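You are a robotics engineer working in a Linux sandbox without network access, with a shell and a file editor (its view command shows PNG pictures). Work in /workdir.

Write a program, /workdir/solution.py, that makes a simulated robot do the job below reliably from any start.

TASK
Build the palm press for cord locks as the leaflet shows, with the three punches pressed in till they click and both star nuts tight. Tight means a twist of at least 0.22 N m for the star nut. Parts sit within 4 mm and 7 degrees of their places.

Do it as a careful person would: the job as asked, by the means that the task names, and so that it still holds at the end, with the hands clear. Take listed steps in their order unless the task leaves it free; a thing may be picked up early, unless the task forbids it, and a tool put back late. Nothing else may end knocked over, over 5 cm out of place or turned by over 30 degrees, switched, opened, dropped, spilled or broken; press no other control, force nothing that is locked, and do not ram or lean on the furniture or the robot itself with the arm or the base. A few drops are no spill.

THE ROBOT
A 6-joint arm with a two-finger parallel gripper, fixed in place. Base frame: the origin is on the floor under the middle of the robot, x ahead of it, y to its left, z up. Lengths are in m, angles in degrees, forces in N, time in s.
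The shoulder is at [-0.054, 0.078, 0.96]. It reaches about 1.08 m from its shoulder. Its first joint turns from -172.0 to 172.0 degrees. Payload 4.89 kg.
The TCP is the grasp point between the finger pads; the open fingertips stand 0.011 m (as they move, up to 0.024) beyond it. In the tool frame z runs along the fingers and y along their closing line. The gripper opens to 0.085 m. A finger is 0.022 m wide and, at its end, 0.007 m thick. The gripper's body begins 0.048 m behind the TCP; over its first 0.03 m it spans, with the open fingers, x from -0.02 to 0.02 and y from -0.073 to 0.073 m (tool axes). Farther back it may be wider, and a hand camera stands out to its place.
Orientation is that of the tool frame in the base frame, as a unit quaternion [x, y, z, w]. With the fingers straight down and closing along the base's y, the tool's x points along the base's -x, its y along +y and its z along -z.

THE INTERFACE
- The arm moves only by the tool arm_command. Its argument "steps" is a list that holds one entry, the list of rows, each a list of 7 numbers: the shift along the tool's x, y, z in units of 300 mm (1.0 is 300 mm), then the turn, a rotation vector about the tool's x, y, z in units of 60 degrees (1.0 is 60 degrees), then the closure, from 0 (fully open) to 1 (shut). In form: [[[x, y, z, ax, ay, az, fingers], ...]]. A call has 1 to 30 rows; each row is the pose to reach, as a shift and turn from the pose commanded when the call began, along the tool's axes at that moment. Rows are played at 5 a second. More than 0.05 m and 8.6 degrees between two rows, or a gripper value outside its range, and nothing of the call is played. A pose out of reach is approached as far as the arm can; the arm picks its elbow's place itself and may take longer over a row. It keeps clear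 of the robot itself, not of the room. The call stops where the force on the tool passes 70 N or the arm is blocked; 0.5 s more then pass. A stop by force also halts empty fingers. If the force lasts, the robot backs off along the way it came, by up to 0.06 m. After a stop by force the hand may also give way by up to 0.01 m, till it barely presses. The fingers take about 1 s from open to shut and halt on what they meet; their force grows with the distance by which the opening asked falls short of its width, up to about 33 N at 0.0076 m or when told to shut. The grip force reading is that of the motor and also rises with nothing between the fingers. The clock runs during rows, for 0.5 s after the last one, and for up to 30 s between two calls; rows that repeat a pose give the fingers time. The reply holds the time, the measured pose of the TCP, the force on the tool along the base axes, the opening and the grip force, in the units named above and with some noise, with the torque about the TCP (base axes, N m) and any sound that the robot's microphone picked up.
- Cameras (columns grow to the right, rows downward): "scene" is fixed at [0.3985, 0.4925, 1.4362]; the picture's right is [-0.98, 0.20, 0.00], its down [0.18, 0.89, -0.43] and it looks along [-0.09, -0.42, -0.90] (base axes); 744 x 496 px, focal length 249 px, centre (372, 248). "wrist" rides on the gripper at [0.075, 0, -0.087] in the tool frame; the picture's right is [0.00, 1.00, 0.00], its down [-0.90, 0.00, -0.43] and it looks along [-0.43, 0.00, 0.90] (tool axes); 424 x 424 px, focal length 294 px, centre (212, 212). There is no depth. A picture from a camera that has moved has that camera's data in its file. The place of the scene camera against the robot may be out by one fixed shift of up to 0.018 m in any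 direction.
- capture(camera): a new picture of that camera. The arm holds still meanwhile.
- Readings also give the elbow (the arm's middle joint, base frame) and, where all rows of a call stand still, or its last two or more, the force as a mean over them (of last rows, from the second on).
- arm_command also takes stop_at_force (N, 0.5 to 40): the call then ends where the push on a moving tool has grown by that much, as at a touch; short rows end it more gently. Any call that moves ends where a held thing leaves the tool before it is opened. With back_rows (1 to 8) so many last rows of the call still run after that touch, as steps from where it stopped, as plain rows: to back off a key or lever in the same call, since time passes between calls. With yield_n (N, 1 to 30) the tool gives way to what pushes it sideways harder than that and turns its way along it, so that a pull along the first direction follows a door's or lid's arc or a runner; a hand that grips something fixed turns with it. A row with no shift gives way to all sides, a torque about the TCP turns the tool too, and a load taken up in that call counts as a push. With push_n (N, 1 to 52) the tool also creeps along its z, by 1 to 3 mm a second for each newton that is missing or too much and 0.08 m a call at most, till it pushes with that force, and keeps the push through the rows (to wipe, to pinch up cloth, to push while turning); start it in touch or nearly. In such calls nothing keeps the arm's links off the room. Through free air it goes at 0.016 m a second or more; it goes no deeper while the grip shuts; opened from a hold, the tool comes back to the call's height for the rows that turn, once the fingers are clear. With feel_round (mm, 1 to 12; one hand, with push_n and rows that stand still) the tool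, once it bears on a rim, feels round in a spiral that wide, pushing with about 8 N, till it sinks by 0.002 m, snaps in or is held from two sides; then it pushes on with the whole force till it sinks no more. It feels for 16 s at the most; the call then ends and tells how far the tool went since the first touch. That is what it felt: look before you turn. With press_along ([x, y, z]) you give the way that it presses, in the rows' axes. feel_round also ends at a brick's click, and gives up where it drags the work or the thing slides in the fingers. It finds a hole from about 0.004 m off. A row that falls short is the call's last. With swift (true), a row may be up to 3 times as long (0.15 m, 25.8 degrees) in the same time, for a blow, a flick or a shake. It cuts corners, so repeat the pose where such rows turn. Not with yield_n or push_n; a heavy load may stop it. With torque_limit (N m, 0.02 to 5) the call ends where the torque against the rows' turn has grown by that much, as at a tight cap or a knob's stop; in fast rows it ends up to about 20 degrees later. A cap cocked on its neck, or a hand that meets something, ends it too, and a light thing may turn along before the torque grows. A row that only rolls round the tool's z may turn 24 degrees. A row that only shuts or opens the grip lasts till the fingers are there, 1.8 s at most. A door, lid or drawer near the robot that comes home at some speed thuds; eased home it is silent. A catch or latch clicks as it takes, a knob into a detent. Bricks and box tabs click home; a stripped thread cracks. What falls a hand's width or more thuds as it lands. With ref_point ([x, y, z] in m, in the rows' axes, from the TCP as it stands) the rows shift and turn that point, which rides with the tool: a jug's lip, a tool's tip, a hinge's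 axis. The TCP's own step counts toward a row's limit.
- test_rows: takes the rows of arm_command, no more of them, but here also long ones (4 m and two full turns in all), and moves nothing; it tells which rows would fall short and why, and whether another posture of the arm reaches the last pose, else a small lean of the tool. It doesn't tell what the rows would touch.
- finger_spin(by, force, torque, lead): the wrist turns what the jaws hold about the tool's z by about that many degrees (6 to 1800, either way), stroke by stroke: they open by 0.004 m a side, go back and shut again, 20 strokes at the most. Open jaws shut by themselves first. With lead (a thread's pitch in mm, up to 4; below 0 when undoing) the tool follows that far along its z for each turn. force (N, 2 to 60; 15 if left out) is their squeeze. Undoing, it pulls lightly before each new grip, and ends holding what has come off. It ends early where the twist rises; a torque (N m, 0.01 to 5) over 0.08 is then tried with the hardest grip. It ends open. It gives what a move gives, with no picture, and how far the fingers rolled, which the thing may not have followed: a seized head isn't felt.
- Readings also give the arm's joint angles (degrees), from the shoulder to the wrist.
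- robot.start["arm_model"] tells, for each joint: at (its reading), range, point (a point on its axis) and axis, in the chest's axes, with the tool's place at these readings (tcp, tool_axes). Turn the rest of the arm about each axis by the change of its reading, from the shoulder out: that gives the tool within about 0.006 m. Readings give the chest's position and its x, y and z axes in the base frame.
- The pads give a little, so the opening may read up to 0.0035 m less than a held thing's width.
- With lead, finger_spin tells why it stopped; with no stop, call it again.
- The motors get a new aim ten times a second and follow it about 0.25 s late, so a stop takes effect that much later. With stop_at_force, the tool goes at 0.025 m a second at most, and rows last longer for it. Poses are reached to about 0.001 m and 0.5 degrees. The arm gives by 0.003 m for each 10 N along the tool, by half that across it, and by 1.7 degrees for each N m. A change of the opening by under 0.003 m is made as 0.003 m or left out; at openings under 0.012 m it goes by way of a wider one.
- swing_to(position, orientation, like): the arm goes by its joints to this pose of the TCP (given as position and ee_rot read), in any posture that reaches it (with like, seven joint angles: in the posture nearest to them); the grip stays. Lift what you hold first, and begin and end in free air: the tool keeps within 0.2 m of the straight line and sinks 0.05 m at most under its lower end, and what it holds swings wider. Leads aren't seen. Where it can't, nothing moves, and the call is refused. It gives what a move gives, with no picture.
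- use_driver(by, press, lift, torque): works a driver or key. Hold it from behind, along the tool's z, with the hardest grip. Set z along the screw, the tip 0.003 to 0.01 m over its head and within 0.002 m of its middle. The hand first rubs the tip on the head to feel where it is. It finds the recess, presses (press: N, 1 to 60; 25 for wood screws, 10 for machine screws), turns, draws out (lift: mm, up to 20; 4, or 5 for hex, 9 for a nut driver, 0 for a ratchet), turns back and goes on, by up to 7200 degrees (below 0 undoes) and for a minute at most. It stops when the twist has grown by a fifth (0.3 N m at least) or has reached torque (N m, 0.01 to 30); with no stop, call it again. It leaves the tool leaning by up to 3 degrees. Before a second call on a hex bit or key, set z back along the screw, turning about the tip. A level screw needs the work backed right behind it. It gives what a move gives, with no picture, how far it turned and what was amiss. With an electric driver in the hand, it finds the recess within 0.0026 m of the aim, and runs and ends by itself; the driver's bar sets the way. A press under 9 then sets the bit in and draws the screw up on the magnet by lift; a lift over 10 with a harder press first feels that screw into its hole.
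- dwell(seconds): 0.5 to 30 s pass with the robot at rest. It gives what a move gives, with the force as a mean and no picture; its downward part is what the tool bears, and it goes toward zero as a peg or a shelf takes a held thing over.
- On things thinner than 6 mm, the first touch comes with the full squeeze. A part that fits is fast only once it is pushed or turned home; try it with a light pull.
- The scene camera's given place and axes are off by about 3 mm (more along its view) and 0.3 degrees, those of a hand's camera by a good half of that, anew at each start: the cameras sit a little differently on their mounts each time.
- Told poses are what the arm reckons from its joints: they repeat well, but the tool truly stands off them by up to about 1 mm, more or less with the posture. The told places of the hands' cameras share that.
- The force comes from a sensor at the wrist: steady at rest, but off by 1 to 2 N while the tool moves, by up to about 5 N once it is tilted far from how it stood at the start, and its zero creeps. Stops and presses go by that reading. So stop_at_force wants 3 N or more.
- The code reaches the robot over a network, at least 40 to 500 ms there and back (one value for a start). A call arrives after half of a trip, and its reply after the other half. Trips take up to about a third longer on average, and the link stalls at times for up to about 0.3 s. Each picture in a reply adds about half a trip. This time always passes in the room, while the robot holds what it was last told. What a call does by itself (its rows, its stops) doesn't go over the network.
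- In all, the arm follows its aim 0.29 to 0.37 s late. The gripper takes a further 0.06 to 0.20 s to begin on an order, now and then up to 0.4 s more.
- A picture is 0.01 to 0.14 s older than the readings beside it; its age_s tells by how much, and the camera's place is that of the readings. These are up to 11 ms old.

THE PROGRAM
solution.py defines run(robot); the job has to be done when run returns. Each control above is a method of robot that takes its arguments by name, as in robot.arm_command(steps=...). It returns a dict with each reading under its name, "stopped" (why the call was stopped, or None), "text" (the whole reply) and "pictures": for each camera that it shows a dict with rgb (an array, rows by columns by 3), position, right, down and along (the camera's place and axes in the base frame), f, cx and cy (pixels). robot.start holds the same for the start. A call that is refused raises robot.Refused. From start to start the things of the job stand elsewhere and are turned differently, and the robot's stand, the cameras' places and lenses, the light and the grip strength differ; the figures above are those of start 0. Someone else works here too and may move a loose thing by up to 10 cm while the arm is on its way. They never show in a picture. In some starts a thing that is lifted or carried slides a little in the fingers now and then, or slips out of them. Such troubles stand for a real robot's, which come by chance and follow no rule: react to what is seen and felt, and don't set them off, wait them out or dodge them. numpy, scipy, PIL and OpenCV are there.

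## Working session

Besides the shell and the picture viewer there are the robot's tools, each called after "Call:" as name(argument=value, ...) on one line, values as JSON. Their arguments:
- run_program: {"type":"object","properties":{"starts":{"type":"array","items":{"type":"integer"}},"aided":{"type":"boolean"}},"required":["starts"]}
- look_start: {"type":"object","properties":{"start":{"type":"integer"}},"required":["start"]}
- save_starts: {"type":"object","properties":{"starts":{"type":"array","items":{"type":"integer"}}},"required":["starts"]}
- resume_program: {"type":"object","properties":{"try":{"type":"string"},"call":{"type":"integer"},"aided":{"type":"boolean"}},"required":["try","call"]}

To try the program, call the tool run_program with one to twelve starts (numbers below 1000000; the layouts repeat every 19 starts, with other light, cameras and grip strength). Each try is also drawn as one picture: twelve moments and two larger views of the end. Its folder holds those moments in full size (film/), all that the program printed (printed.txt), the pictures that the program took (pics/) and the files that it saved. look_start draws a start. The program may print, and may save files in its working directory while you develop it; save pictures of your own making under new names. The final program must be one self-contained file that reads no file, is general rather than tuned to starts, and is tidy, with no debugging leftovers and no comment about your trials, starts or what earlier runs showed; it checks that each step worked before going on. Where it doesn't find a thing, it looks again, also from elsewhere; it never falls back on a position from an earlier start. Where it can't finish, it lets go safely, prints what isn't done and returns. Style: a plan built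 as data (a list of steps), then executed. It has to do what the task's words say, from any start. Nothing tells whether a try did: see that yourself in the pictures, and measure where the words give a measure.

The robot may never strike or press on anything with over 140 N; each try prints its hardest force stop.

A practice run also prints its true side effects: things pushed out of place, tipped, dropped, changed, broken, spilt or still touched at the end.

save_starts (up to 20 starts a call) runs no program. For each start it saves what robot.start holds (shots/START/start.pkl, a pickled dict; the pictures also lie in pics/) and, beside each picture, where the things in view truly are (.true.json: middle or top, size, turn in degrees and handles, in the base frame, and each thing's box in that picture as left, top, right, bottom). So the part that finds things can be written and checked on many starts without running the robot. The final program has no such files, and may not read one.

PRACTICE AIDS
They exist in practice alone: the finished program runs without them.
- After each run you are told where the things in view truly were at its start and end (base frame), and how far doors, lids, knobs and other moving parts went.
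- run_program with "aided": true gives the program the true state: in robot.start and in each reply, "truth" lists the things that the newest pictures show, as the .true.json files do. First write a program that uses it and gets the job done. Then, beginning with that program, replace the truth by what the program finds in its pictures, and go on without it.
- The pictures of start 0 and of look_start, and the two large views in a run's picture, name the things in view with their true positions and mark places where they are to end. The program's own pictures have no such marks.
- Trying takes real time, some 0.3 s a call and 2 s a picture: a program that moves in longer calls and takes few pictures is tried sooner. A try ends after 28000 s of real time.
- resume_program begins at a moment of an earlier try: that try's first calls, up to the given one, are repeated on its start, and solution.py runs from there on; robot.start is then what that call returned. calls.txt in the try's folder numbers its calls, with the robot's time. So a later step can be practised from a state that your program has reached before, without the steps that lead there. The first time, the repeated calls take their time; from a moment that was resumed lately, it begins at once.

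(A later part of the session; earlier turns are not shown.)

View /workdir/view/m0.png

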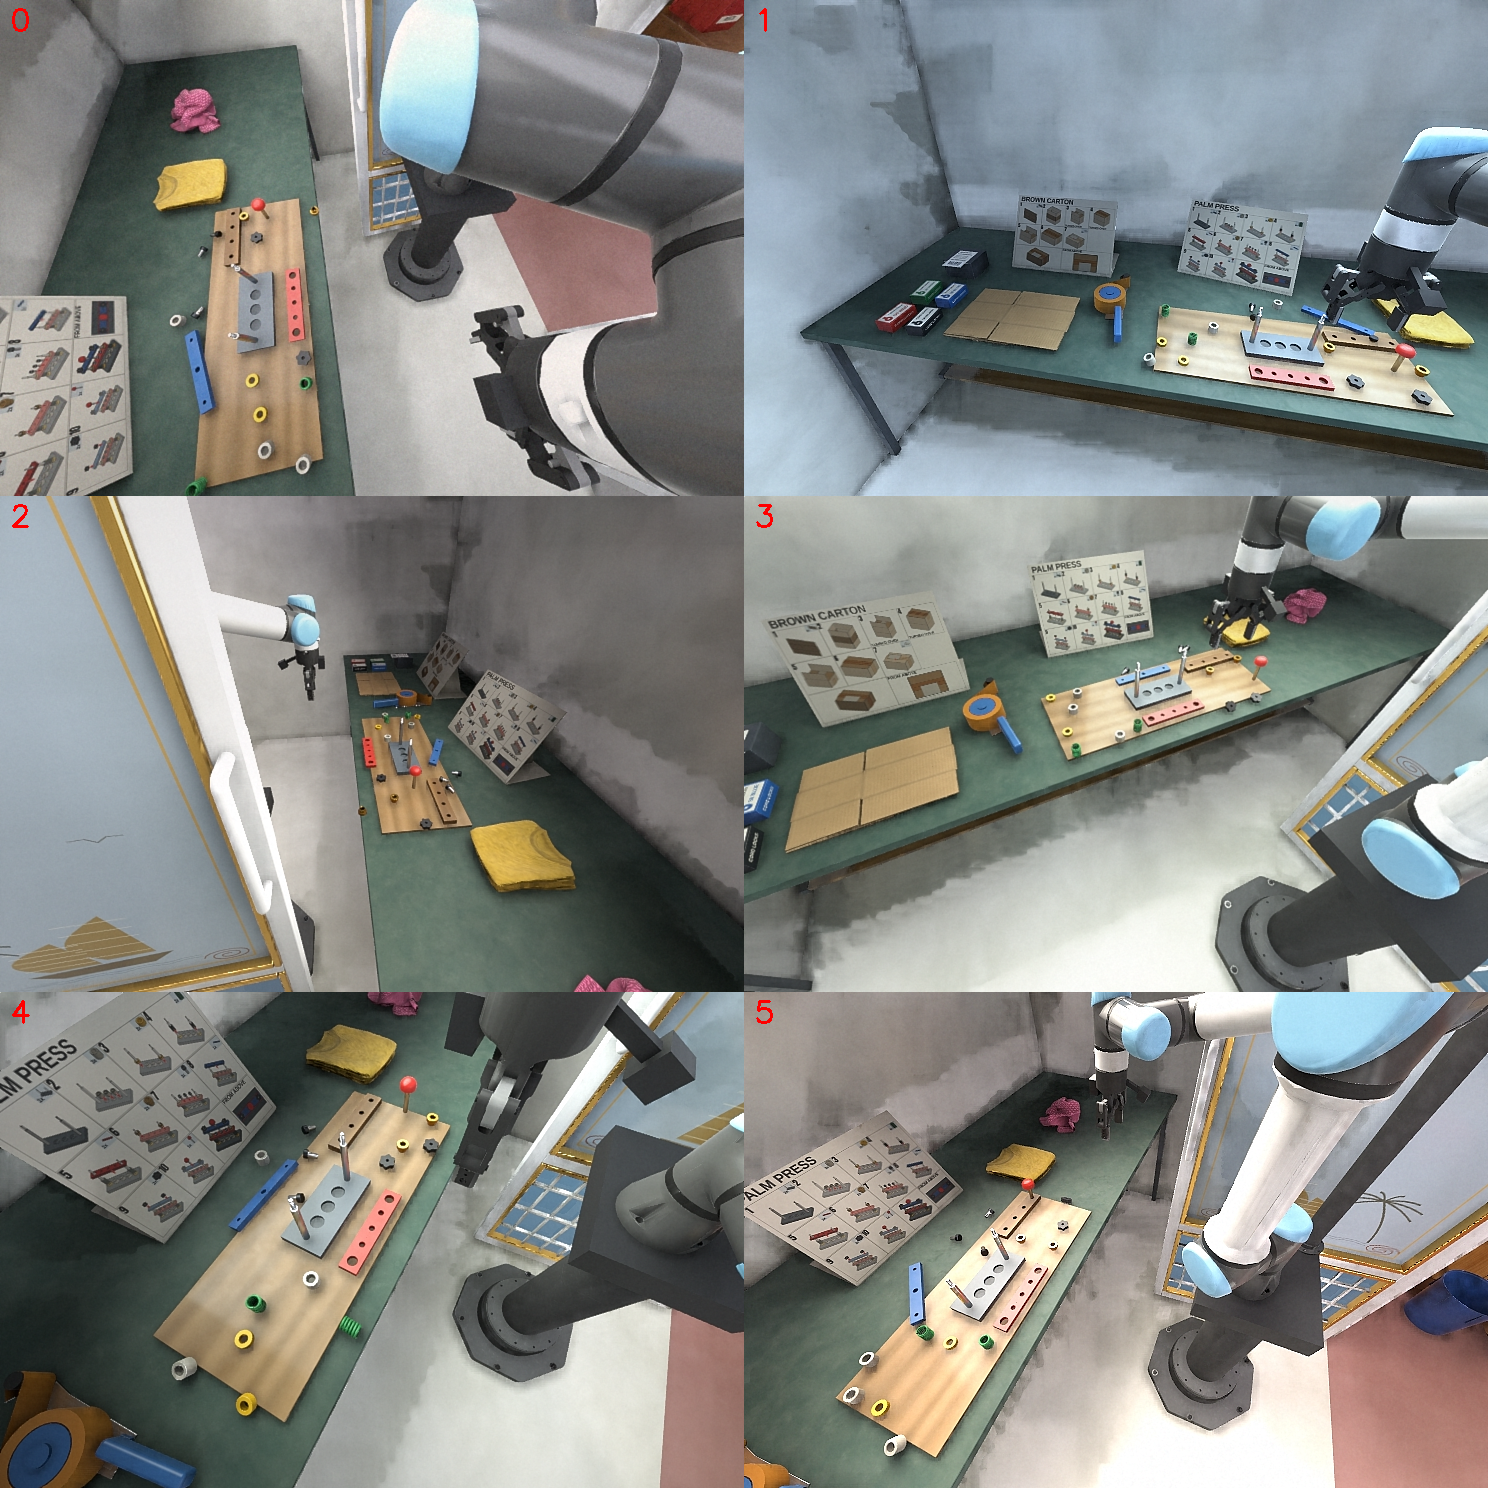

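View /workdir/view/m1.png

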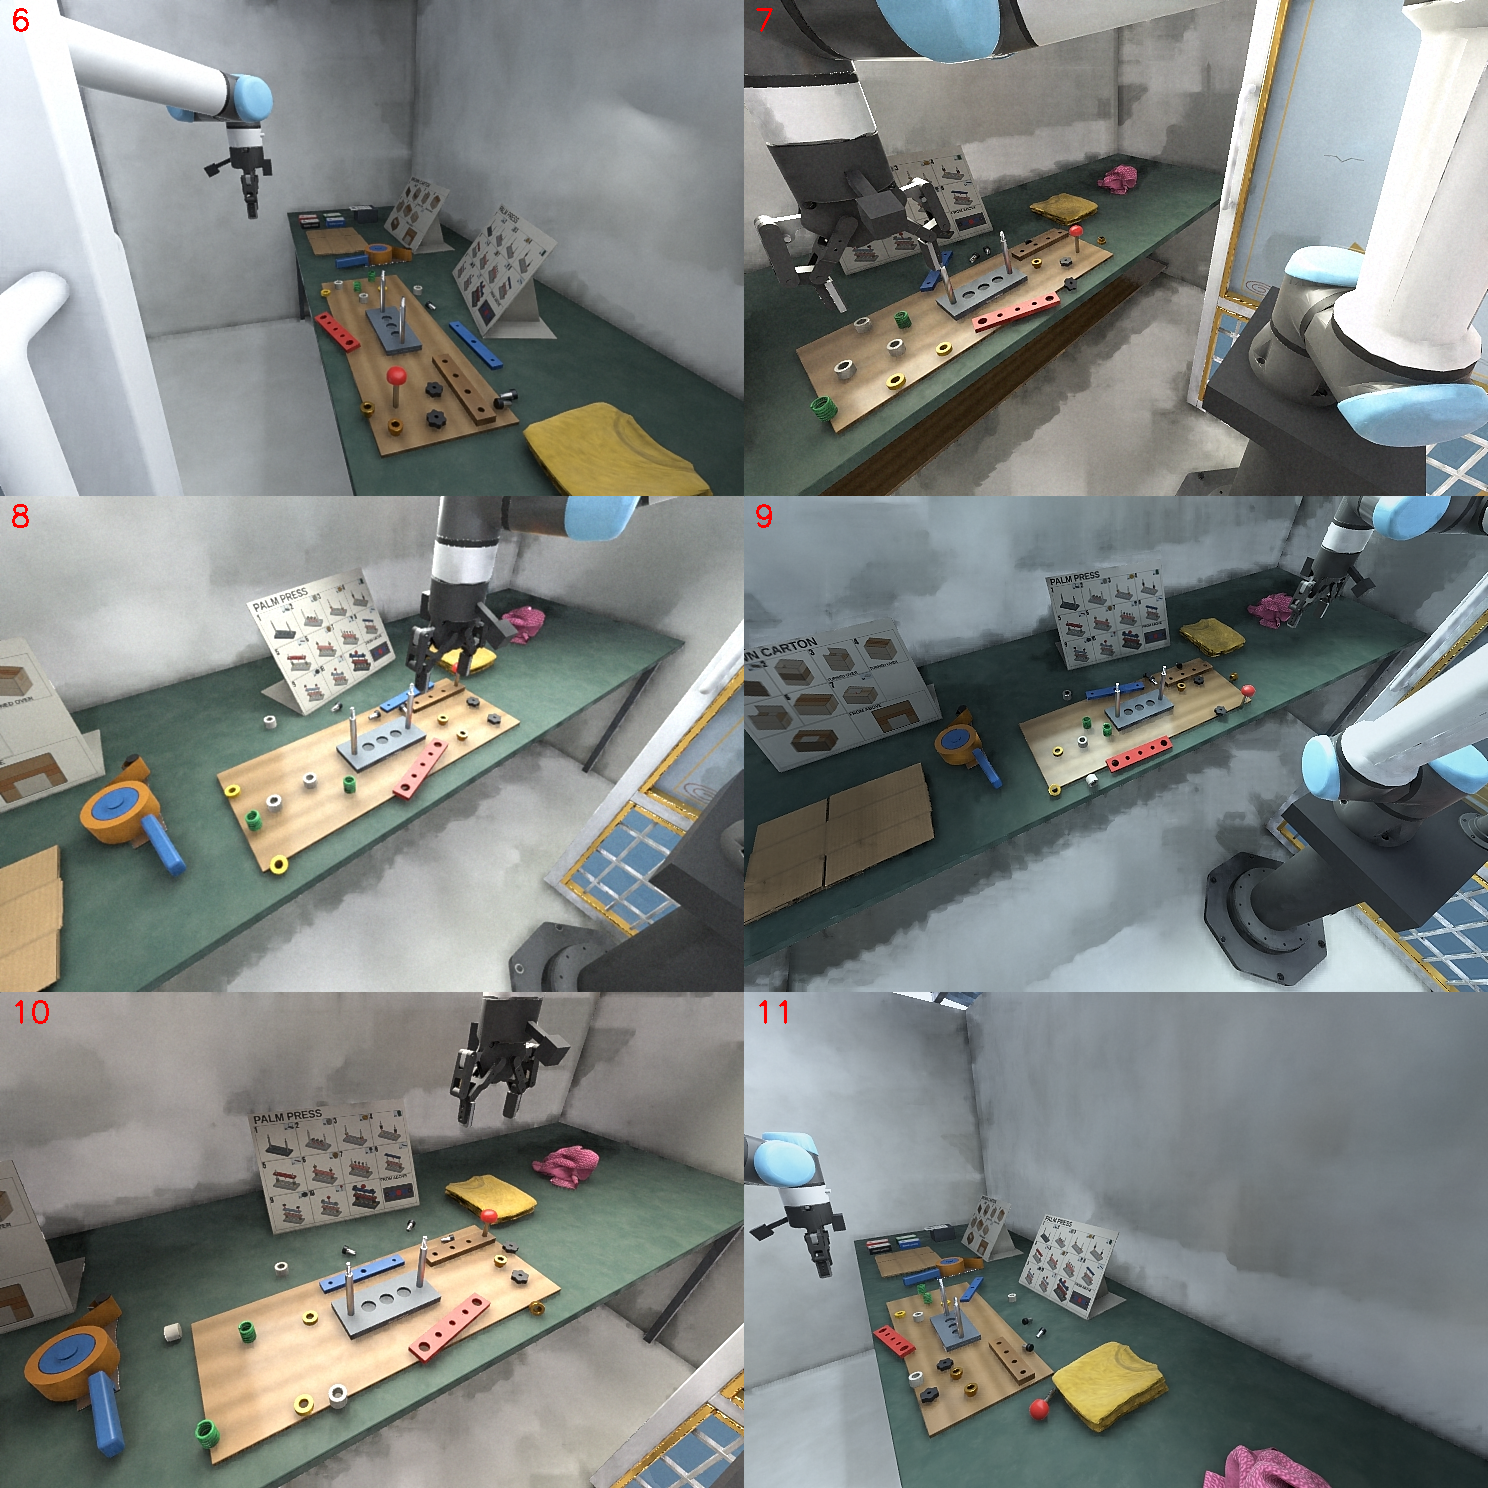

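View /workdir/view/m2.png

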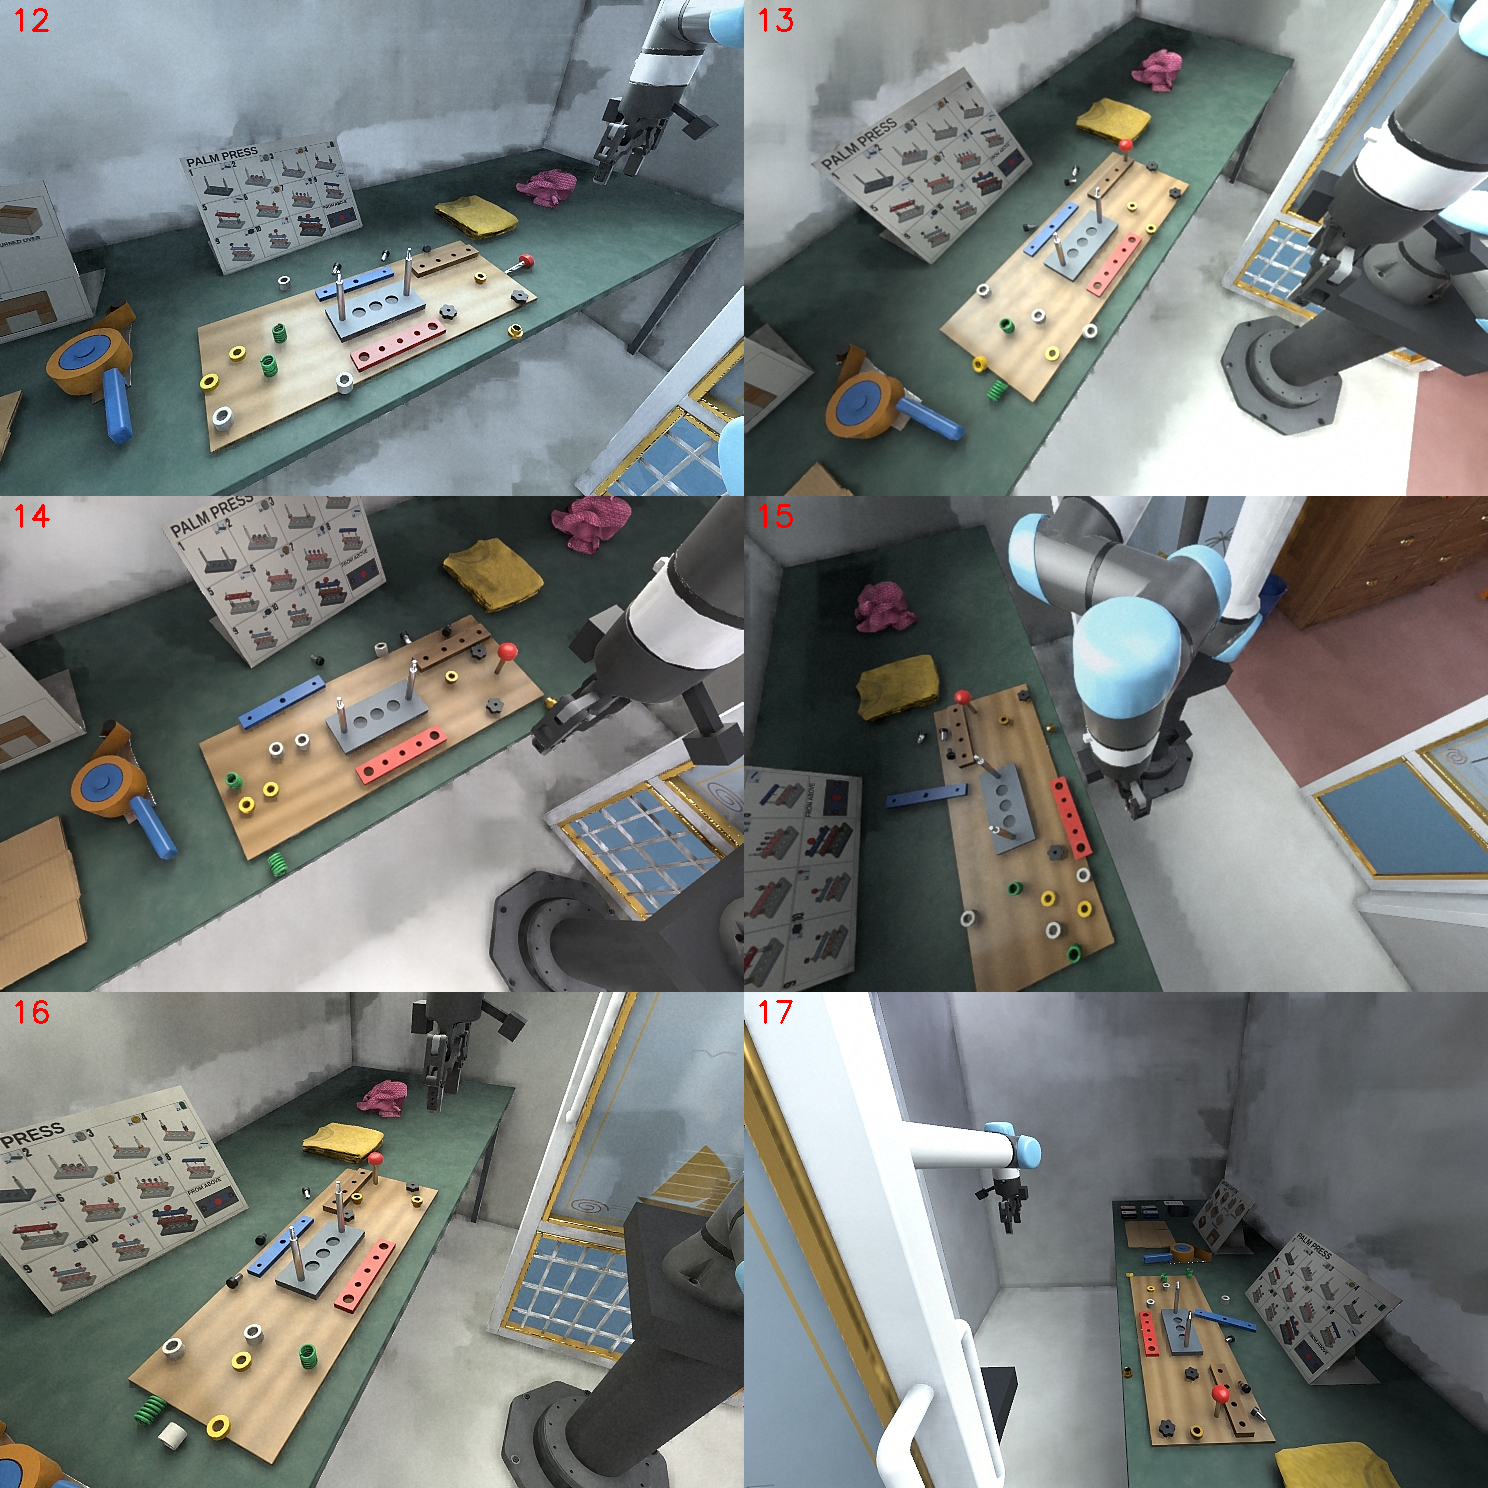

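```bash
cd /workdir; python3 - <<'E'
import json, collections
allt=collections.defaultdict(list)
for s in range(19):
    seen={}
    for c in ('scene','wrist'):
        for t in json.load(open(f'shots/{s}/pics/000_{c}.true.json'))['things']:
            seen[(t['name'],tuple(t['centre']))]=t
    for (n,c),t in seen.items(): allt[n].append((s,t))
for n,l in allt.items():
    print(n,l[0][1]['size'],{k for _,t in l for k in t})
    print('   '+' | '.join(f"{s}:{t['centre'][0]:.3f},{t['centre'][1]:.3f},{t['centre'][2]:.3f} t{t['tilt']}"+(f" y{t['yaw']:.0f}" if n in('red ram bar','blue bridge') else '') for s,t in l))
E
```

```text
red ram bar [0.196, 0.038, 0.012] {'yaw', 'size', 'name', 'foot_top_z', 'centre', 'tilt', 'box'}
   0:0.580,0.300,0.755 t0 y-90 | 1:0.680,0.300,0.755 t0 y-90 | 2:0.500,0.357,0.755 t0 y89 | 3:0.630,0.200,0.755 t0 y-90 | 4:0.530,0.250,0.755 t0 y-90 | 5:0.580,0.250,0.755 t0 y-90 | 6:0.539,0.336,0.754 t10 y106 | 7:0.601,0.193,0.755 t0 y69 | 8:0.569,0.272,0.755 t0 y-69 | 9:0.485,0.338,0.752 t17 y88 | 10:0.525,0.170,0.755 t0 y103 | 11:0.435,0.353,0.753 t10 y103 | 12:0.580,0.250,0.755 t0 y-90 | 13:0.630,0.300,0.755 t0 y-90 | 14:0.630,0.300,0.755 t0 y-90 | 15:0.448,0.329,0.755 t0 y91 | 16:0.630,0.200,0.755 t0 y-90 | 17:0.530,0.300,0.755 t0 y-90 | 18:0.652,0.299,0.755 t0 y89
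blue bridge [0.196, 0.03, 0.012] {'yaw', 'size', 'name', 'foot_top_z', 'centre', 'tilt', 'box'}
   0:0.820,0.417,0.754 t10 y-71 | 1:0.941,0.087,0.752 t6 y-124 | 2:0.767,0.328,0.755 t9 y65 | 3:0.830,0.200,0.755 t0 y-90 | 4:0.770,0.277,0.753 t23 y87 | 5:0.846,0.344,0.753 t4 y139 | 6:0.863,0.198,0.746 t0 y93 | 7:0.921,0.227,0.751 t4 y139 | 8:0.800,0.118,0.755 t0 y-83 | 9:0.748,0.271,0.755 t0 y76 | 10:0.730,0.250,0.755 t0 y-90 | 11:0.709,0.553,0.755 t0 y57 | 12:0.780,0.250,0.755 t0 y-90 | 13:0.830,0.300,0.755 t0 y-90 | 14:0.864,0.457,0.755 t0 y-87 | 15:0.756,0.146,0.752 t4 y-14 | 16:0.830,0.200,0.755 t0 y-90 | 17:0.788,0.351,0.753 t4 y158 | 18:0.873,0.298,0.753 t16 y83
nest cup [0.028, 0.028, 0.022] {'yaw', 'size', 'name', 'foot_top_z', 'centre', 'tilt', 'box'}
   0:0.660,0.607,0.760 t0 | 0:0.583,0.647,0.760 t0 | 0:0.888,0.286,0.751 t0 | 1:0.670,0.663,0.755 t25 | 1:0.826,0.480,0.760 t0 | 1:0.995,0.250,0.751 t0 | 2:0.588,0.440,0.760 t0 | 2:0.712,0.538,0.760 t0 | 3:0.605,0.391,0.760 t0 | 3:0.762,0.474,0.760 t0 | 3:0.826,0.438,0.760 t0 | 4:0.576,0.395,0.760 t0 | 4:0.677,0.611,0.756 t27 | 4:0.837,0.201,0.751 t0 | 5:0.772,0.580,0.760 t0 | 5:0.627,0.612,0.755 t25 | 5:0.805,0.516,0.760 t0 | 6:0.595,0.596,0.760 t0 | 6:0.651,0.482,0.760 t0 | 6:0.840,0.505,0.751 t0 | 7:0.695,0.418,0.760 t0 | 7:0.712,0.500,0.760 t0 | 7:0.820,0.438,0.760 t0 | 8:0.657,0.579,0.760 t0 | 8:0.670,0.495,0.760 t0 | 8:0.917,0.484,0.751 t0 | 9:0.469,0.494,0.754 t90 | 9:0.594,0.462,0.760 t0 | 9:0.810,0.419,0.751 t0 | 10:0.496,0.414,0.760 t0 | 10:0.754,0.629,0.754 t90 | 10:0.830,0.404,0.751 t0 | 11:0.454,0.123,0.760 t0 | 11:0.511,0.439,0.760 t0 | 11:0.795,0.389,0.751 t0 | 12:0.580,0.574,0.760 t0 | 12:0.548,0.381,0.760 t0 | 12:0.865,0.401,0.751 t0 | 13:0.695,0.511,0.760 t0 | 13:0.583,0.476,0.756 t26 | 13:0.842,0.532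,0.760 t0 | 14:0.762,0.515,0.760 t0 | 14:0.753,0.462,0.760 t0 | 14:0.877,0.201,0.755 t25 | 15:0.548,0.532,0.760 t0 | 15:0.460,0.462,0.760 t0 | 15:0.700,0.447,0.760 t0 | 16:0.733,0.579,0.754 t90 | 16:0.734,0.411,0.760 t0 | 16:0.831,0.486,0.760 t0 | 17:0.554,0.440,0.760 t0 | 17:0.628,0.545,0.760 t0 | 17:0.832,0.466,0.751 t0 | 18:0.631,0.481,0.760 t0 | 18:0.693,0.527,0.760 t0 | 18:0.809,0.298,0.760 t0
stop collar [0.029, 0.029, 0.011] {'yaw', 'size', 'name', 'foot_top_z', 'centre', 'tilt', 'box'}
   0:0.674,0.540,0.754 t0 | 0:0.692,0.467,0.754 t0 | 1:0.742,0.633,0.754 t0 | 1:0.684,0.571,0.754 t0 | 2:0.563,0.549,0.754 t0 | 3:0.685,0.519,0.754 t0 | 3:0.845,0.521,0.754 t0 | 4:0.560,0.606,0.752 t30 | 4:0.621,0.532,0.754 t0 | 5:0.667,0.418,0.754 t0 | 5:0.706,0.577,0.754 t0 | 6:0.547,0.562,0.754 t0 | 6:0.729,0.537,0.754 t0 | 7:0.623,0.357,0.754 t0 | 7:0.616,0.450,0.754 t0 | 8:0.540,0.623,0.752 t32 | 8:0.740,0.636,0.754 t0 | 9:0.601,0.536,0.754 t0 | 9:0.491,0.590,0.753 t36 | 10:0.511,0.464,0.754 t0 | 10:0.666,0.397,0.754 t0 | 11:0.470,0.506,0.754 t0 | 11:0.601,0.493,0.754 t0 | 12:0.702,0.535,0.754 t0 | 12:0.662,0.588,0.754 t0 | 13:0.620,0.557,0.754 t0 | 13:0.734,0.653,0.753 t39 | 14:0.694,0.559,0.754 t0 | 14:0.689,0.611,0.754 t0 | 15:0.480,0.522,0.754 t0 | 15:0.544,0.475,0.754 t0 | 16:0.723,0.455,0.754 t0 | 16:0.685,0.545,0.754 t0 | 17:0.569,0.542,0.754 t0 | 17:0.496,0.660,0.751 t24 | 18:0.841,0.597,0.754 t0 | 18:0.715,0.480,0.754 t0
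die spring [0.026, 0.024, 0.036] {'yaw', 'size', 'name', 'foot_top_z', 'centre', 'tilt', 'box'}
   0:0.799,0.642,0.767 t0 | 0:0.564,0.498,0.767 t0 | 1:0.760,0.546,0.767 t0 | 1:0.872,0.629,0.767 t0 | 2:0.715,0.625,0.767 t0 | 2:0.608,0.598,0.767 t0 | 3:0.616,0.330,0.767 t0 | 3:0.602,0.521,0.767 t0 | 4:0.635,0.476,0.767 t0 | 4:0.475,0.433,0.752 t90 | 5:0.584,0.387,0.767 t0 | 5:0.730,0.423,0.767 t0 | 6:0.715,0.620,0.767 t0 | 6:0.649,0.554,0.767 t0 | 7:0.639,0.547,0.767 t0 | 7:0.761,0.378,0.767 t0 | 8:0.608,0.437,0.767 t0 | 8:0.637,0.627,0.767 t0 | 9:0.595,0.382,0.767 t0 | 9:0.650,0.421,0.767 t0 | 10:0.528,0.596,0.767 t0 | 10:0.678,0.509,0.767 t0 | 11:0.557,0.646,0.767 t0 | 11:0.558,0.548,0.767 t0 | 12:0.702,0.453,0.767 t0 | 12:0.638,0.488,0.767 t0 | 13:0.668,0.672,0.752 t90 | 13:0.736,0.565,0.767 t0 | 14:0.562,0.605,0.752 t90 | 14:0.741,0.613,0.767 t0 | 15:0.600,0.431,0.767 t0 | 15:0.521,0.583,0.767 t0 | 16:0.629,0.409,0.767 t0 | 16:0.790,0.569,0.752 t90 | 17:0.629,0.602,0.767 t0 | 17:0.739,0.636,0.767 t0 | 18:0.605,0.434,0.767 t0 | 18:0.642,0.564,0.767 t0
guide bush [0.028, 0.028, 0.02] {'yaw', 'size', 'name', 'foot_top_z', 'centre', 'tilt', 'box'}
   0:0.499,0.010,0.750 t180 | 0:0.715,-0.002,0.759 t0 | 1:0.802,0.163,0.759 t0 | 1:0.759,-0.044,0.759 t0 | 2:0.552,0.075,0.759 t0 | 2:0.446,0.043,0.750 t180 | 3:0.750,-0.013,0.759 t0 | 3:0.767,-0.141,0.759 t0 | 4:0.540,-0.083,0.759 t0 | 4:0.567,0.028,0.759 t0 | 5:0.584,0.081,0.759 t0 | 5:0.686,0.094,0.759 t0 | 6:0.583,-0.012,0.759 t0 | 6:0.546,0.042,0.759 t0 | 7:0.678,-0.188,0.750 t180 | 7:0.718,0.042,0.759 t0 | 8:0.587,0.128,0.759 t0 | 8:0.658,0.123,0.759 t0 | 9:0.649,0.073,0.759 t0 | 9:0.610,-0.124,0.753 t90 | 10:0.482,-0.006,0.752 t68 | 10:0.613,-0.037,0.759 t0 | 11:0.540,0.006,0.759 t0 | 11:0.530,0.083,0.759 t0 | 12:0.498,0.023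,0.750 t180 | 12:0.649,-0.019,0.759 t0 | 13:0.686,0.128,0.759 t0 | 13:0.605,0.168,0.759 t0 | 14:0.729,0.110,0.759 t0 | 14:0.571,-0.041,0.753 t90 | 15:0.420,0.083,0.753 t90 | 15:0.531,0.014,0.759 t0 | 16:0.761,-0.010,0.759 t0 | 16:0.623,-0.061,0.759 t0 | 17:0.594,-0.034,0.759 t0 | 17:0.455,0.148,0.750 t180 | 18:0.719,-0.093,0.759 t0 | 18:0.637,-0.083,0.759 t0
push rod [0.038, 0.038, 0.087] {'yaw', 'size', 'name', 'foot_top_z', 'centre', 'tilt', 'box'}
   0:0.648,0.008,0.792 t0 | 1:0.760,0.017,0.792 t0 | 2:0.629,0.130,0.792 t0 | 3:0.661,-0.130,0.792 t0 | 4:0.614,-0.090,0.792 t0 | 5:0.750,-0.070,0.792 t0 | 6:0.604,0.046,0.792 t0 | 7:0.686,-0.087,0.792 t0 | 8:0.750,-0.020,0.792 t0 | 9:0.489,-0.048,0.783 t0 | 10:0.700,-0.070,0.792 t0 | 11:0.652,-0.124,0.754 t79 | 12:0.645,-0.143,0.754 t79 | 13:0.800,-0.020,0.792 t0 | 14:0.694,0.006,0.792 t0 | 15:0.604,-0.053,0.792 t0 | 16:0.756,-0.108,0.792 t0 | 17:0.654,0.012,0.792 t0 | 18:0.643,0.014,0.792 t0
punch [0.021, 0.021, 0.032] {'yaw', 'size', 'name', 'foot_top_z', 'centre', 'tilt', 'box'}
   0:0.804,0.042,0.758 t77 | 0:0.839,0.273,0.749 t78 | 0:0.845,0.089,0.749 t78 | 1:0.906,0.341,0.758 t78 | 1:0.961,0.339,0.749 t78 | 1:0.850,0.030,0.765 t0 | 2:0.741,0.149,0.758 t78 | 2:0.803,0.191,0.749 t78 | 2:0.747,0.100,0.758 t78 | 3:0.879,0.246,0.749 t78 | 3:0.916,-0.001,0.749 t78 | 3:0.910,-0.020,0.749 t78 | 4:0.740,0.146,0.758 t78 | 4:0.704,0.259,0.758 t78 | 4:0.795,0.072,0.749 t78 | 5:0.882,0.158,0.749 t78 | 5:0.764,0.169,0.758 t78 | 5:0.853,0.036,0.749 t78 | 6:0.839,0.399,0.749 t78 | 6:0.835,0.014,0.749 t78 | 6:0.804,-0.012,0.758 t76 | 7:0.841,-0.020,0.758 t78 | 7:0.905,0.083,0.749 t78 | 7:0.903,0.130,0.749 t78 | 8:0.777,0.253,0.758 t78 | 8:0.877,0.310,0.749 t78 | 8:0.748,0.173,0.758 t78 | 9:0.769,0.134,0.754 t52 | 9:0.722,0.135,0.758 t78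 | 9:0.758,0.003,0.757 t74 | 10:0.839,0.056,0.749 t78 | 10:0.737,0.014,0.758 t78 | 10:0.820,0.242,0.749 t78 | 11:0.771,0.212,0.749 t78 | 11:0.768,0.121,0.749 t78 | 11:0.704,0.073,0.758 t78 | 12:0.858,0.271,0.749 t78 | 12:0.820,0.019,0.754 t52 | 12:0.849,0.132,0.749 t78 | 13:0.887,0.327,0.749 t78 | 13:0.898,0.133,0.749 t78 | 13:0.913,0.090,0.749 t78 | 14:0.933,0.342,0.749 t78 | 14:0.882,0.130,0.749 t79 | 14:0.847,0.034,0.758 t78 | 15:0.685,0.055,0.758 t78 | 15:0.755,-0.030,0.749 t78 | 15:0.694,-0.009,0.758 t78 | 16:0.848,0.327,0.758 t78 | 16:0.888,0.199,0.749 t78 | 16:0.896,0.010,0.749 t78 | 17:0.772,0.259,0.753 t103 | 17:0.746,0.085,0.758 t78 | 17:0.750,0.005,0.758 t78 | 18:0.921,0.164,0.749 t78 | 18:0.910,0.087,0.749 t78 | 18:0.847,0.104,0.758 t78
star nut [0.035, 0.035, 0.016] {'yaw', 'size', 'name', 'foot_top_z', 'centre', 'tilt', 'box'}
   0:0.567,0.442,0.757 t0 | 1:0.674,0.005,0.757 t0 | 2:0.525,0.182,0.757 t0 | 2:0.626,-0.040,0.757 t0 | 3:0.584,0.026,0.752 t32 | 4:0.578,0.085,0.757 t0 | 5:0.644,-0.111,0.752 t32 | 6:0.691,0.059,0.757 t0 | 7:0.584,0.042,0.752 t32 | 8:0.585,0.011,0.757 t0 | 9:0.500,0.034,0.757 t0 | 10:0.640,-0.098,0.757 t0 | 11:0.518,0.138,0.757 t0 | 12:0.598,0.118,0.757 t0 | 13:0.721,-0.047,0.757 t0 | 14:0.624,0.070,0.757 t0 | 15:0.503,0.395,0.757 t0 | 16:0.752,0.059,0.757 t0 | 17:0.532,-0.021,0.757 t0 | 18:0.705,-0.011,0.757 t0
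press base [0.2, 0.09, 0.142] {'yaw', 'size', 'name', 'foot_top_z', 'centre', 'tilt', 'box'}
   2:0.630,0.300,0.820 t0
```

```bash
cd /workdir; mkdir -p dev; python3 - <<'E'
import pickle, numpy as np
def ray(p,u,v): return p['along']+p['right']*(u-p['cx'])/p['f']+p['down']*(v-p['cy'])/p['f']
def hit(p,u,v,z):
    r=ray(p,u,v); return p['position']+r*(z-p['position'][2])/r[2]
p=pickle.load(open('shots/10/start.pkl','rb'))['pictures']['scene']
for n,(u,v,z) in dict(l1=(271,241,.74),l2=(419,215,.74),b1=(192,333,.749),b2=(215,469,.749),b3=(559,299,.749),b4=(478,233,.749)).items(): print(n,hit(p,u,v,z).round(3))
E
cat > dev/lib0.py <<'E'
import numpy as np, cv2, time
from scipy.spatial.transform import Rotation as Rot
DOWN = np.array([[-1.,0,0],[0,1,0],[0,0,-1]])
CAM = np.array([0.075,0,-0.087])
def rot(axis,deg): return Rot.from_rotvec(np.radians(deg)*np.array(axis,float)/np.linalg.norm(axis)).as_matrix()
class Arm:
    def __init__(s,robot):
        s.r=robot; s.last=robot.start; s.p=np.array(robot.start['position']); s.R=Rot.from_quat(robot.start['ee_rot']).as_matrix(); s.g=0.
    def go(s,p=None,R=None,g=None,step=0.045,turn=8,hold=0,**kw):
        p=s.p if p is None else np.array(p,float); R=s.R if R is None else R; g=s.g if g is None else g
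        while True:
            d=s.R.T@(p-s.p); w=Rot.from_matrix(s.R.T@R).as_rotvec()
            n=max(1,int(np.ceil(max(np.linalg.norm(d)/step,np.degrees(np.linalg.norm(w))/turn))))
            m=min(n,30-hold)
            rows=[list(d*(i+1)/n/.3)+list(np.degrees(w)*(i+1)/n/60)+[g] for i in range(m)]
            rows+=[rows[-1]]*hold
            s.last=s.r.arm_command(steps=[[[float(x) for x in r] for r in rows]],**kw)
            s.p=s.p+s.R@d*m/n; s.R=s.R@Rot.from_rotvec(w*m/n).as_matrix(); s.g=g
            if s.last['stopped']:
                s.p=np.array(s.last['position']); s.R=Rot.from_quat(s.last['ee_rot']).as_matrix(); break
            if m==n: break
        return s.last
    def look(s,target,dist,pitch,yaw=0):
        # pitch: angle of the view from straight down
        R=rot([0,0,1],yaw)@rot([0,-1,0],pitch-25.4)@DOWN
        along=R@np.array([-0.429,0,0.903])
        c=np.array(target)-along*dist
        return s.go(c-R@CAM,R)
E
cat dev/lib0.py > solution.py; cat >> solution.py <<'E'
def run(robot):
    a=Arm(robot)
    t=time.time()
    r=a.go([0.6,0.25,1.1],DOWN); print(r['text'],r.keys(),time.time()-t)
    r=a.look([0.98,0.2,0.80],0.38,65); print(r['text'])
    r=robot.capture(camera='wrist'); print(r['text'],r.keys())
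    r=robot.capture(camera='scene')
    for y in (0.4,0.2,0.0):
        a.look([0.72,y,0.75],0.4,15); robot.capture(camera='wrist')
E
```

```text
l1 [1.018 0.38  0.74 ]
l2 [ 0.941 -0.043  0.74 ]
b1 [0.777 0.596 0.749]
b2 [0.508 0.592 0.749]
b3 [ 0.505 -0.106  0.749]
b4 [ 0.777 -0.123  0.749]
```

Call:
run_program(starts=[10], aided=true)

```text
start 10: the program ran to its end; ended at 13 s after 10 calls; force stops 0; side effects: none; picture: runs/003_start10/film.png
truly, at the start (base frame, m): red ram bar middle [0.525, 0.17, 0.755], turned 103.0 degrees; blue bridge middle [0.73, 0.25, 0.755], turned -90.0 degrees; nest cup middle [0.496, 0.414, 0.76], turned -111.0 degrees; nest cup middle [0.754, 0.629, 0.754], turned 176.0 degrees; nest cup middle [0.83, 0.404, 0.751], turned -134.0 degrees; stop collar middle [0.511, 0.464, 0.754], turned 25.0 degrees; die spring middle [0.528, 0.596, 0.767], turned 41.0 degrees; guide bush middle [0.482, -0.006, 0.752], turned -13.0 degrees; stop collar middle [0.666, 0.397, 0.754], turned 8.0 degrees; die spring middle [0.678, 0.509, 0.767], turned 89.0 degrees; guide bush middle [0.613, -0.037, 0.759], turned -106.0 degrees; push rod middle [0.7, -0.07, 0.792], turned -90.0 degrees; punch middle [0.839, 0.056, 0.749], turned 33.0 degrees; punch middle [0.737, 0.014, 0.758], turned 107.0 degrees; punch middle [0.82, 0.242, 0.749], turned -93.0 degrees; star nut middle [0.64, -0.098, 0.757], turned -72.0 degrees
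truly, at the end (base frame, m): red ram bar middle [0.525, 0.17, 0.755], turned 103.0 degrees; blue bridge middle [0.73, 0.25, 0.755], turned -90.0 degrees; nest cup middle [0.496, 0.414, 0.76], turned -111.0 degrees; nest cup middle [0.754, 0.629, 0.754], turned 176.0 degrees; nest cup middle [0.83, 0.404, 0.751], turned -134.0 degrees; stop collar middle [0.511, 0.464, 0.754], turned 25.0 degrees; die spring middle [0.528, 0.596, 0.767], turned 41.0 degrees; guide bush middle [0.482, -0.006, 0.752], turned -13.0 degrees; stop collar middle [0.666, 0.397, 0.754], turned 8.0 degrees; die spring middle [0.678, 0.509, 0.767], turned 89.0 degrees; guide bush middle [0.613, -0.037, 0.759], turned -106.0 degrees; push rod middle [0.7, -0.07, 0.792], turned -90.0 degrees; punch middle [0.839, 0.056, 0.749], turned 33.0 degrees; punch middle [0.737, 0.014, 0.758], turned 107.0 degrees; punch middle [0.82, 0.242, 0.749], turned -93.0 degrees; star nut middle [0.64, -0.098, 0.757], turned -72.0 degrees
time: 2.4
position: [0.6003, 0.2491, 1.0999]
ee_rot: [0.0, 1.0, 0.0, 0.001]
contact_force: [-0.2, 0.0, 0.0]
wrist_torque: [0.01, -0.03, 0.0]
opening: 0.0852
gripper_force: 0.1
joint angles: [11.7, 12.0, 0.0, 82.9, 95.1, 90.0, 11.8]
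elbow: [0.1451, 0.025, 1.376]
joints allow a turn about the tool's z of: [160.0, -180.0]
chest position: [-0.0001, 0.0001, 0.96]
chest axes: [[1.0, 0.0, 0.0], [0.0, 1.0, 0.0], [0.0, 0.0, 1.0]] dict_keys(['stopped', 'text', 'time', 'position', 'ee_rot', 'contact_force', 'wrist_torque', 'opening', 'gripper_force', 'joint angles', 'elbow', "joints allow a turn about the tool's z of", 'chest position', 'chest axes', 'truth', 'pictures']) 1.4664957523345947
time: 5.0
position: [0.7495, 0.2003, 0.9411]
ee_rot: [0.001, 0.941, 0.0, 0.339]
contact_force: [0.5, -0.1, 0.1]
wrist_torque: [-0.01, 0.07, 0.01]
opening: 0.0852
gripper_force: 0.0
joint angles: [7.0, 27.6, 0.0, 106.5, 173.5, 94.4, 5.4]
elbow: [0.2539, 0.0309, 1.337]
joints allow a turn about the tool's z of: [170.0, -180.0]
chest position: [-0.0001, 0.0001, 0.96]
chest axes: [[1.0, 0.0, 0.0], [0.0, 1.0, 0.0], [0.0, 0.0, 1.0]]
taken dict_keys(['stopped', 'text', 'taken', 'truth', 'pictures'])
```

```bash
cd /workdir; ls -R runs/003_start10; cat runs/003_start10/calls.txt
```

```text
runs/003_start10:
calls.txt
film
film.png
pics
printed.txt
solution.py

runs/003_start10/film:
00_0s.png
01_0s.png
02_5s.png
03_5s.png
04_5s.png
05_5s.png
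06_5s.png
07_13s.png
08_13s.png
09_13s.png
10_13s.png
11_13s.png

runs/003_start10/pics:
000_scene.json
000_scene.png
000_wrist.json
000_wrist.png
003_wrist.json
003_wrist.png
005_scene.json
005_scene.png
007_wrist.json
007_wrist.png
009_wrist.json
009_wrist.png
012_wrist.json
012_wrist.png
1 2.4 s arm_command
2 5.0 s arm_command
3 5.1 s capture
4 5.4 s capture
5 7.7 s arm_command
6 7.8 s capture
7 9.8 s arm_command
8 10.0 s capture
9 12.7 s arm_command
10 12.9 s capture
```

View /workdir/runs/003_start10/film.png

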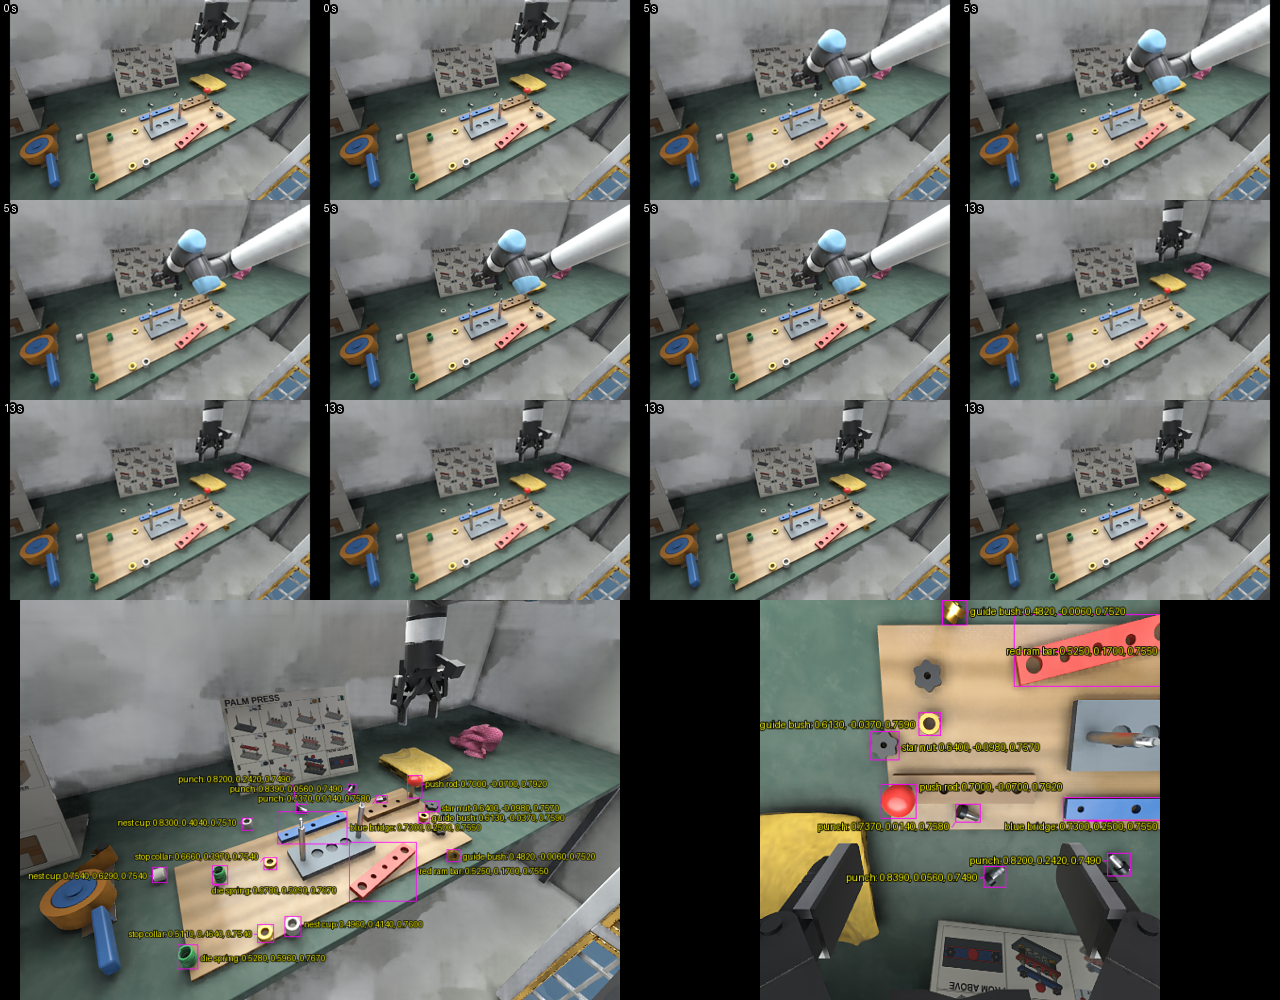

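```bash
cd /workdir; python3 -c "
import cv2
im=cv2.imread('runs/003_start10/pics/003_wrist.png'); cv2.imwrite('view/a.png',cv2.resize(cv2.rotate(im,cv2.ROTATE_180),None,fx=2.5,fy=2.5,interpolation=cv2.INTER_CUBIC))"
```

```text
(no output)
```

View /workdir/view/a.png

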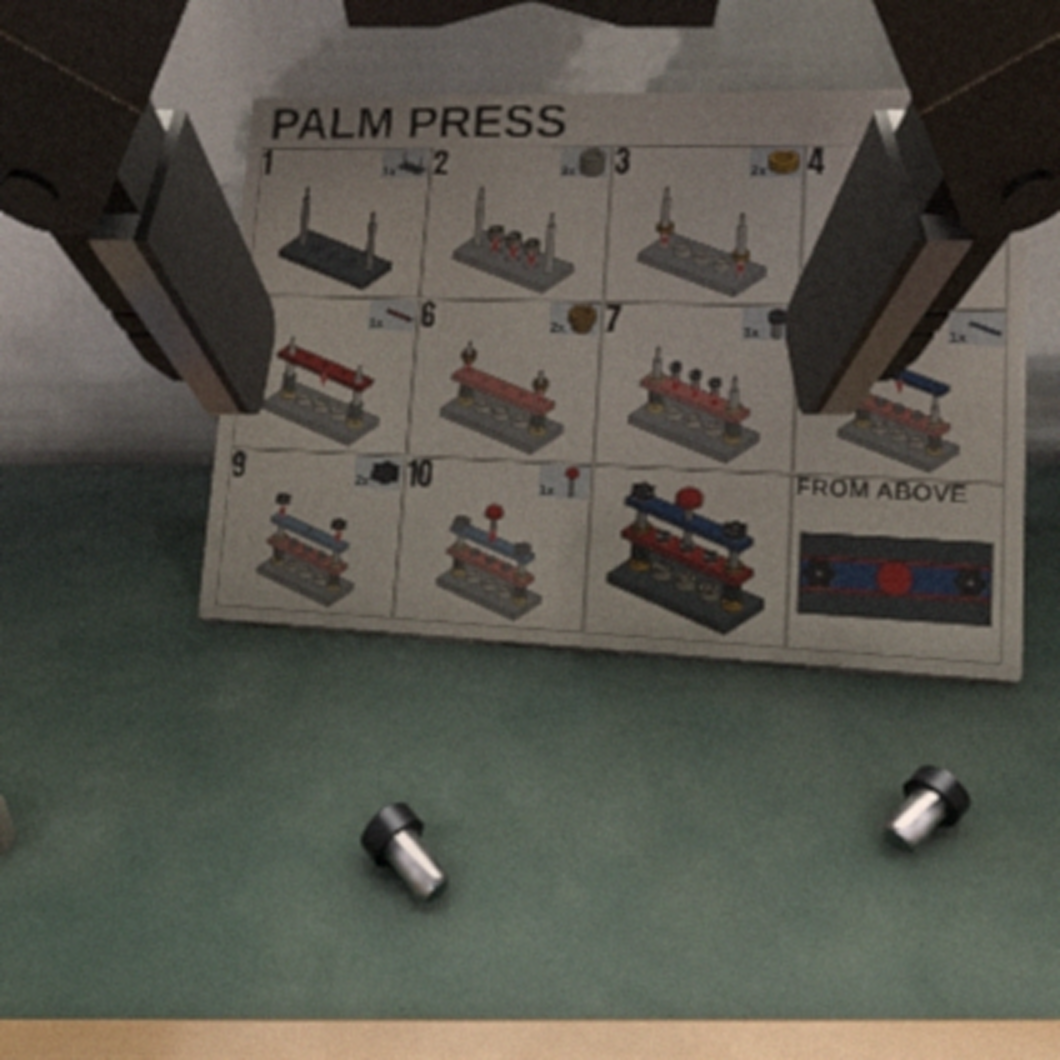

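```bash
cd /workdir; cat > dev/u.py <<'E'
import json, numpy as np, cv2, glob, os
def load(path):
    path=path.replace('.png','').replace('.json','')
    p={k:(np.array(v) if isinstance(v,list) else v) for k,v in json.load(open(path+'.json')).items()}
    p['rgb']=cv2.imread(path+'.png')[:,:,::-1].copy(); return p
def ray(p,u,v): return p['along']+p['right']*(u-p['cx'])/p['f']+p['down']*(v-p['cy'])/p['f']
def hit(p,u,v,z):
    r=ray(p,u,v); return p['position']+r*(z-p['position'][2])/r[2]
def proj(p,X):
    d=np.asarray(X)-p['position']; z=d@p['along']
    return np.stack([p['cx']+p['f']*(d@p['right'])/z,p['cy']+p['f']*(d@p['down'])/z],-1)
def sheet(ims,cols,path):
    ims=list(ims)
    while len(ims)%cols: ims.append(ims[0]*0)
    cv2.imwrite(path,np.vstack([np.hstack(ims[i:i+cols]) for i in range(0,len(ims),cols)])[:,:,::-1])
E
python3 - <<'E'
import sys; sys.path.insert(0,'dev')
from u import *
p=load('runs/003_start10/pics/003_wrist')
print(hit(p,344,178,.74),hit(p,16,152,.74))
E
cat dev/lib0.py > solution.py; cat >> solution.py <<'E'
def run(robot):
    a=Arm(robot)
    r=a.go([0.6,0.25,1.1],DOWN)
    for z,x in ((0.90,1.06),(0.80,1.02)):
      for y in (0.31,0.20,0.09):
        r=a.look([x+(y-0.2)*.1,y,z+0.02],0.21,62); robot.capture(camera='wrist'); print(r['position'],r['stopped'])
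    a.go([0.7,0.2,1.0],DOWN)
    for t,yaw in (([0.496,0.414,0.76],0),([0.754,0.629,0.754],0),([0.528,0.596,0.767],0),([0.482,-0.006,0.752],0),([0.613,-0.037,0.759],0),([0.839,0.056,0.749],0),([0.54,-0.05,0.757],0)):
        a.go([a.p[0],a.p[1],0.95]); a.go([t[0],t[1],0.95],DOWN)
        t=np.array(t)
        a.look(t,0.17,5,yaw); robot.capture(camera='wrist')
        a.look(t,0.17,45,yaw); robot.capture(camera='wrist')
    a.go([a.p[0],a.p[1],0.97]); a.go([0.6,0.25,0.97],DOWN)
    a.look([0.63,0.25,0.8],0.3,5); robot.capture(camera='wrist')
    a.look([0.63,0.25,0.82],0.26,50); robot.capture(camera='wrist')
    a.go([a.p[0],a.p[1],0.97]);
    a.look([0.7,-0.07,0.79],0.2,50); robot.capture(camera='wrist')
E
```

```text
[0.99685142 0.38854384 0.74      ] [ 0.93665095 -0.04405627  0.74      ]
```

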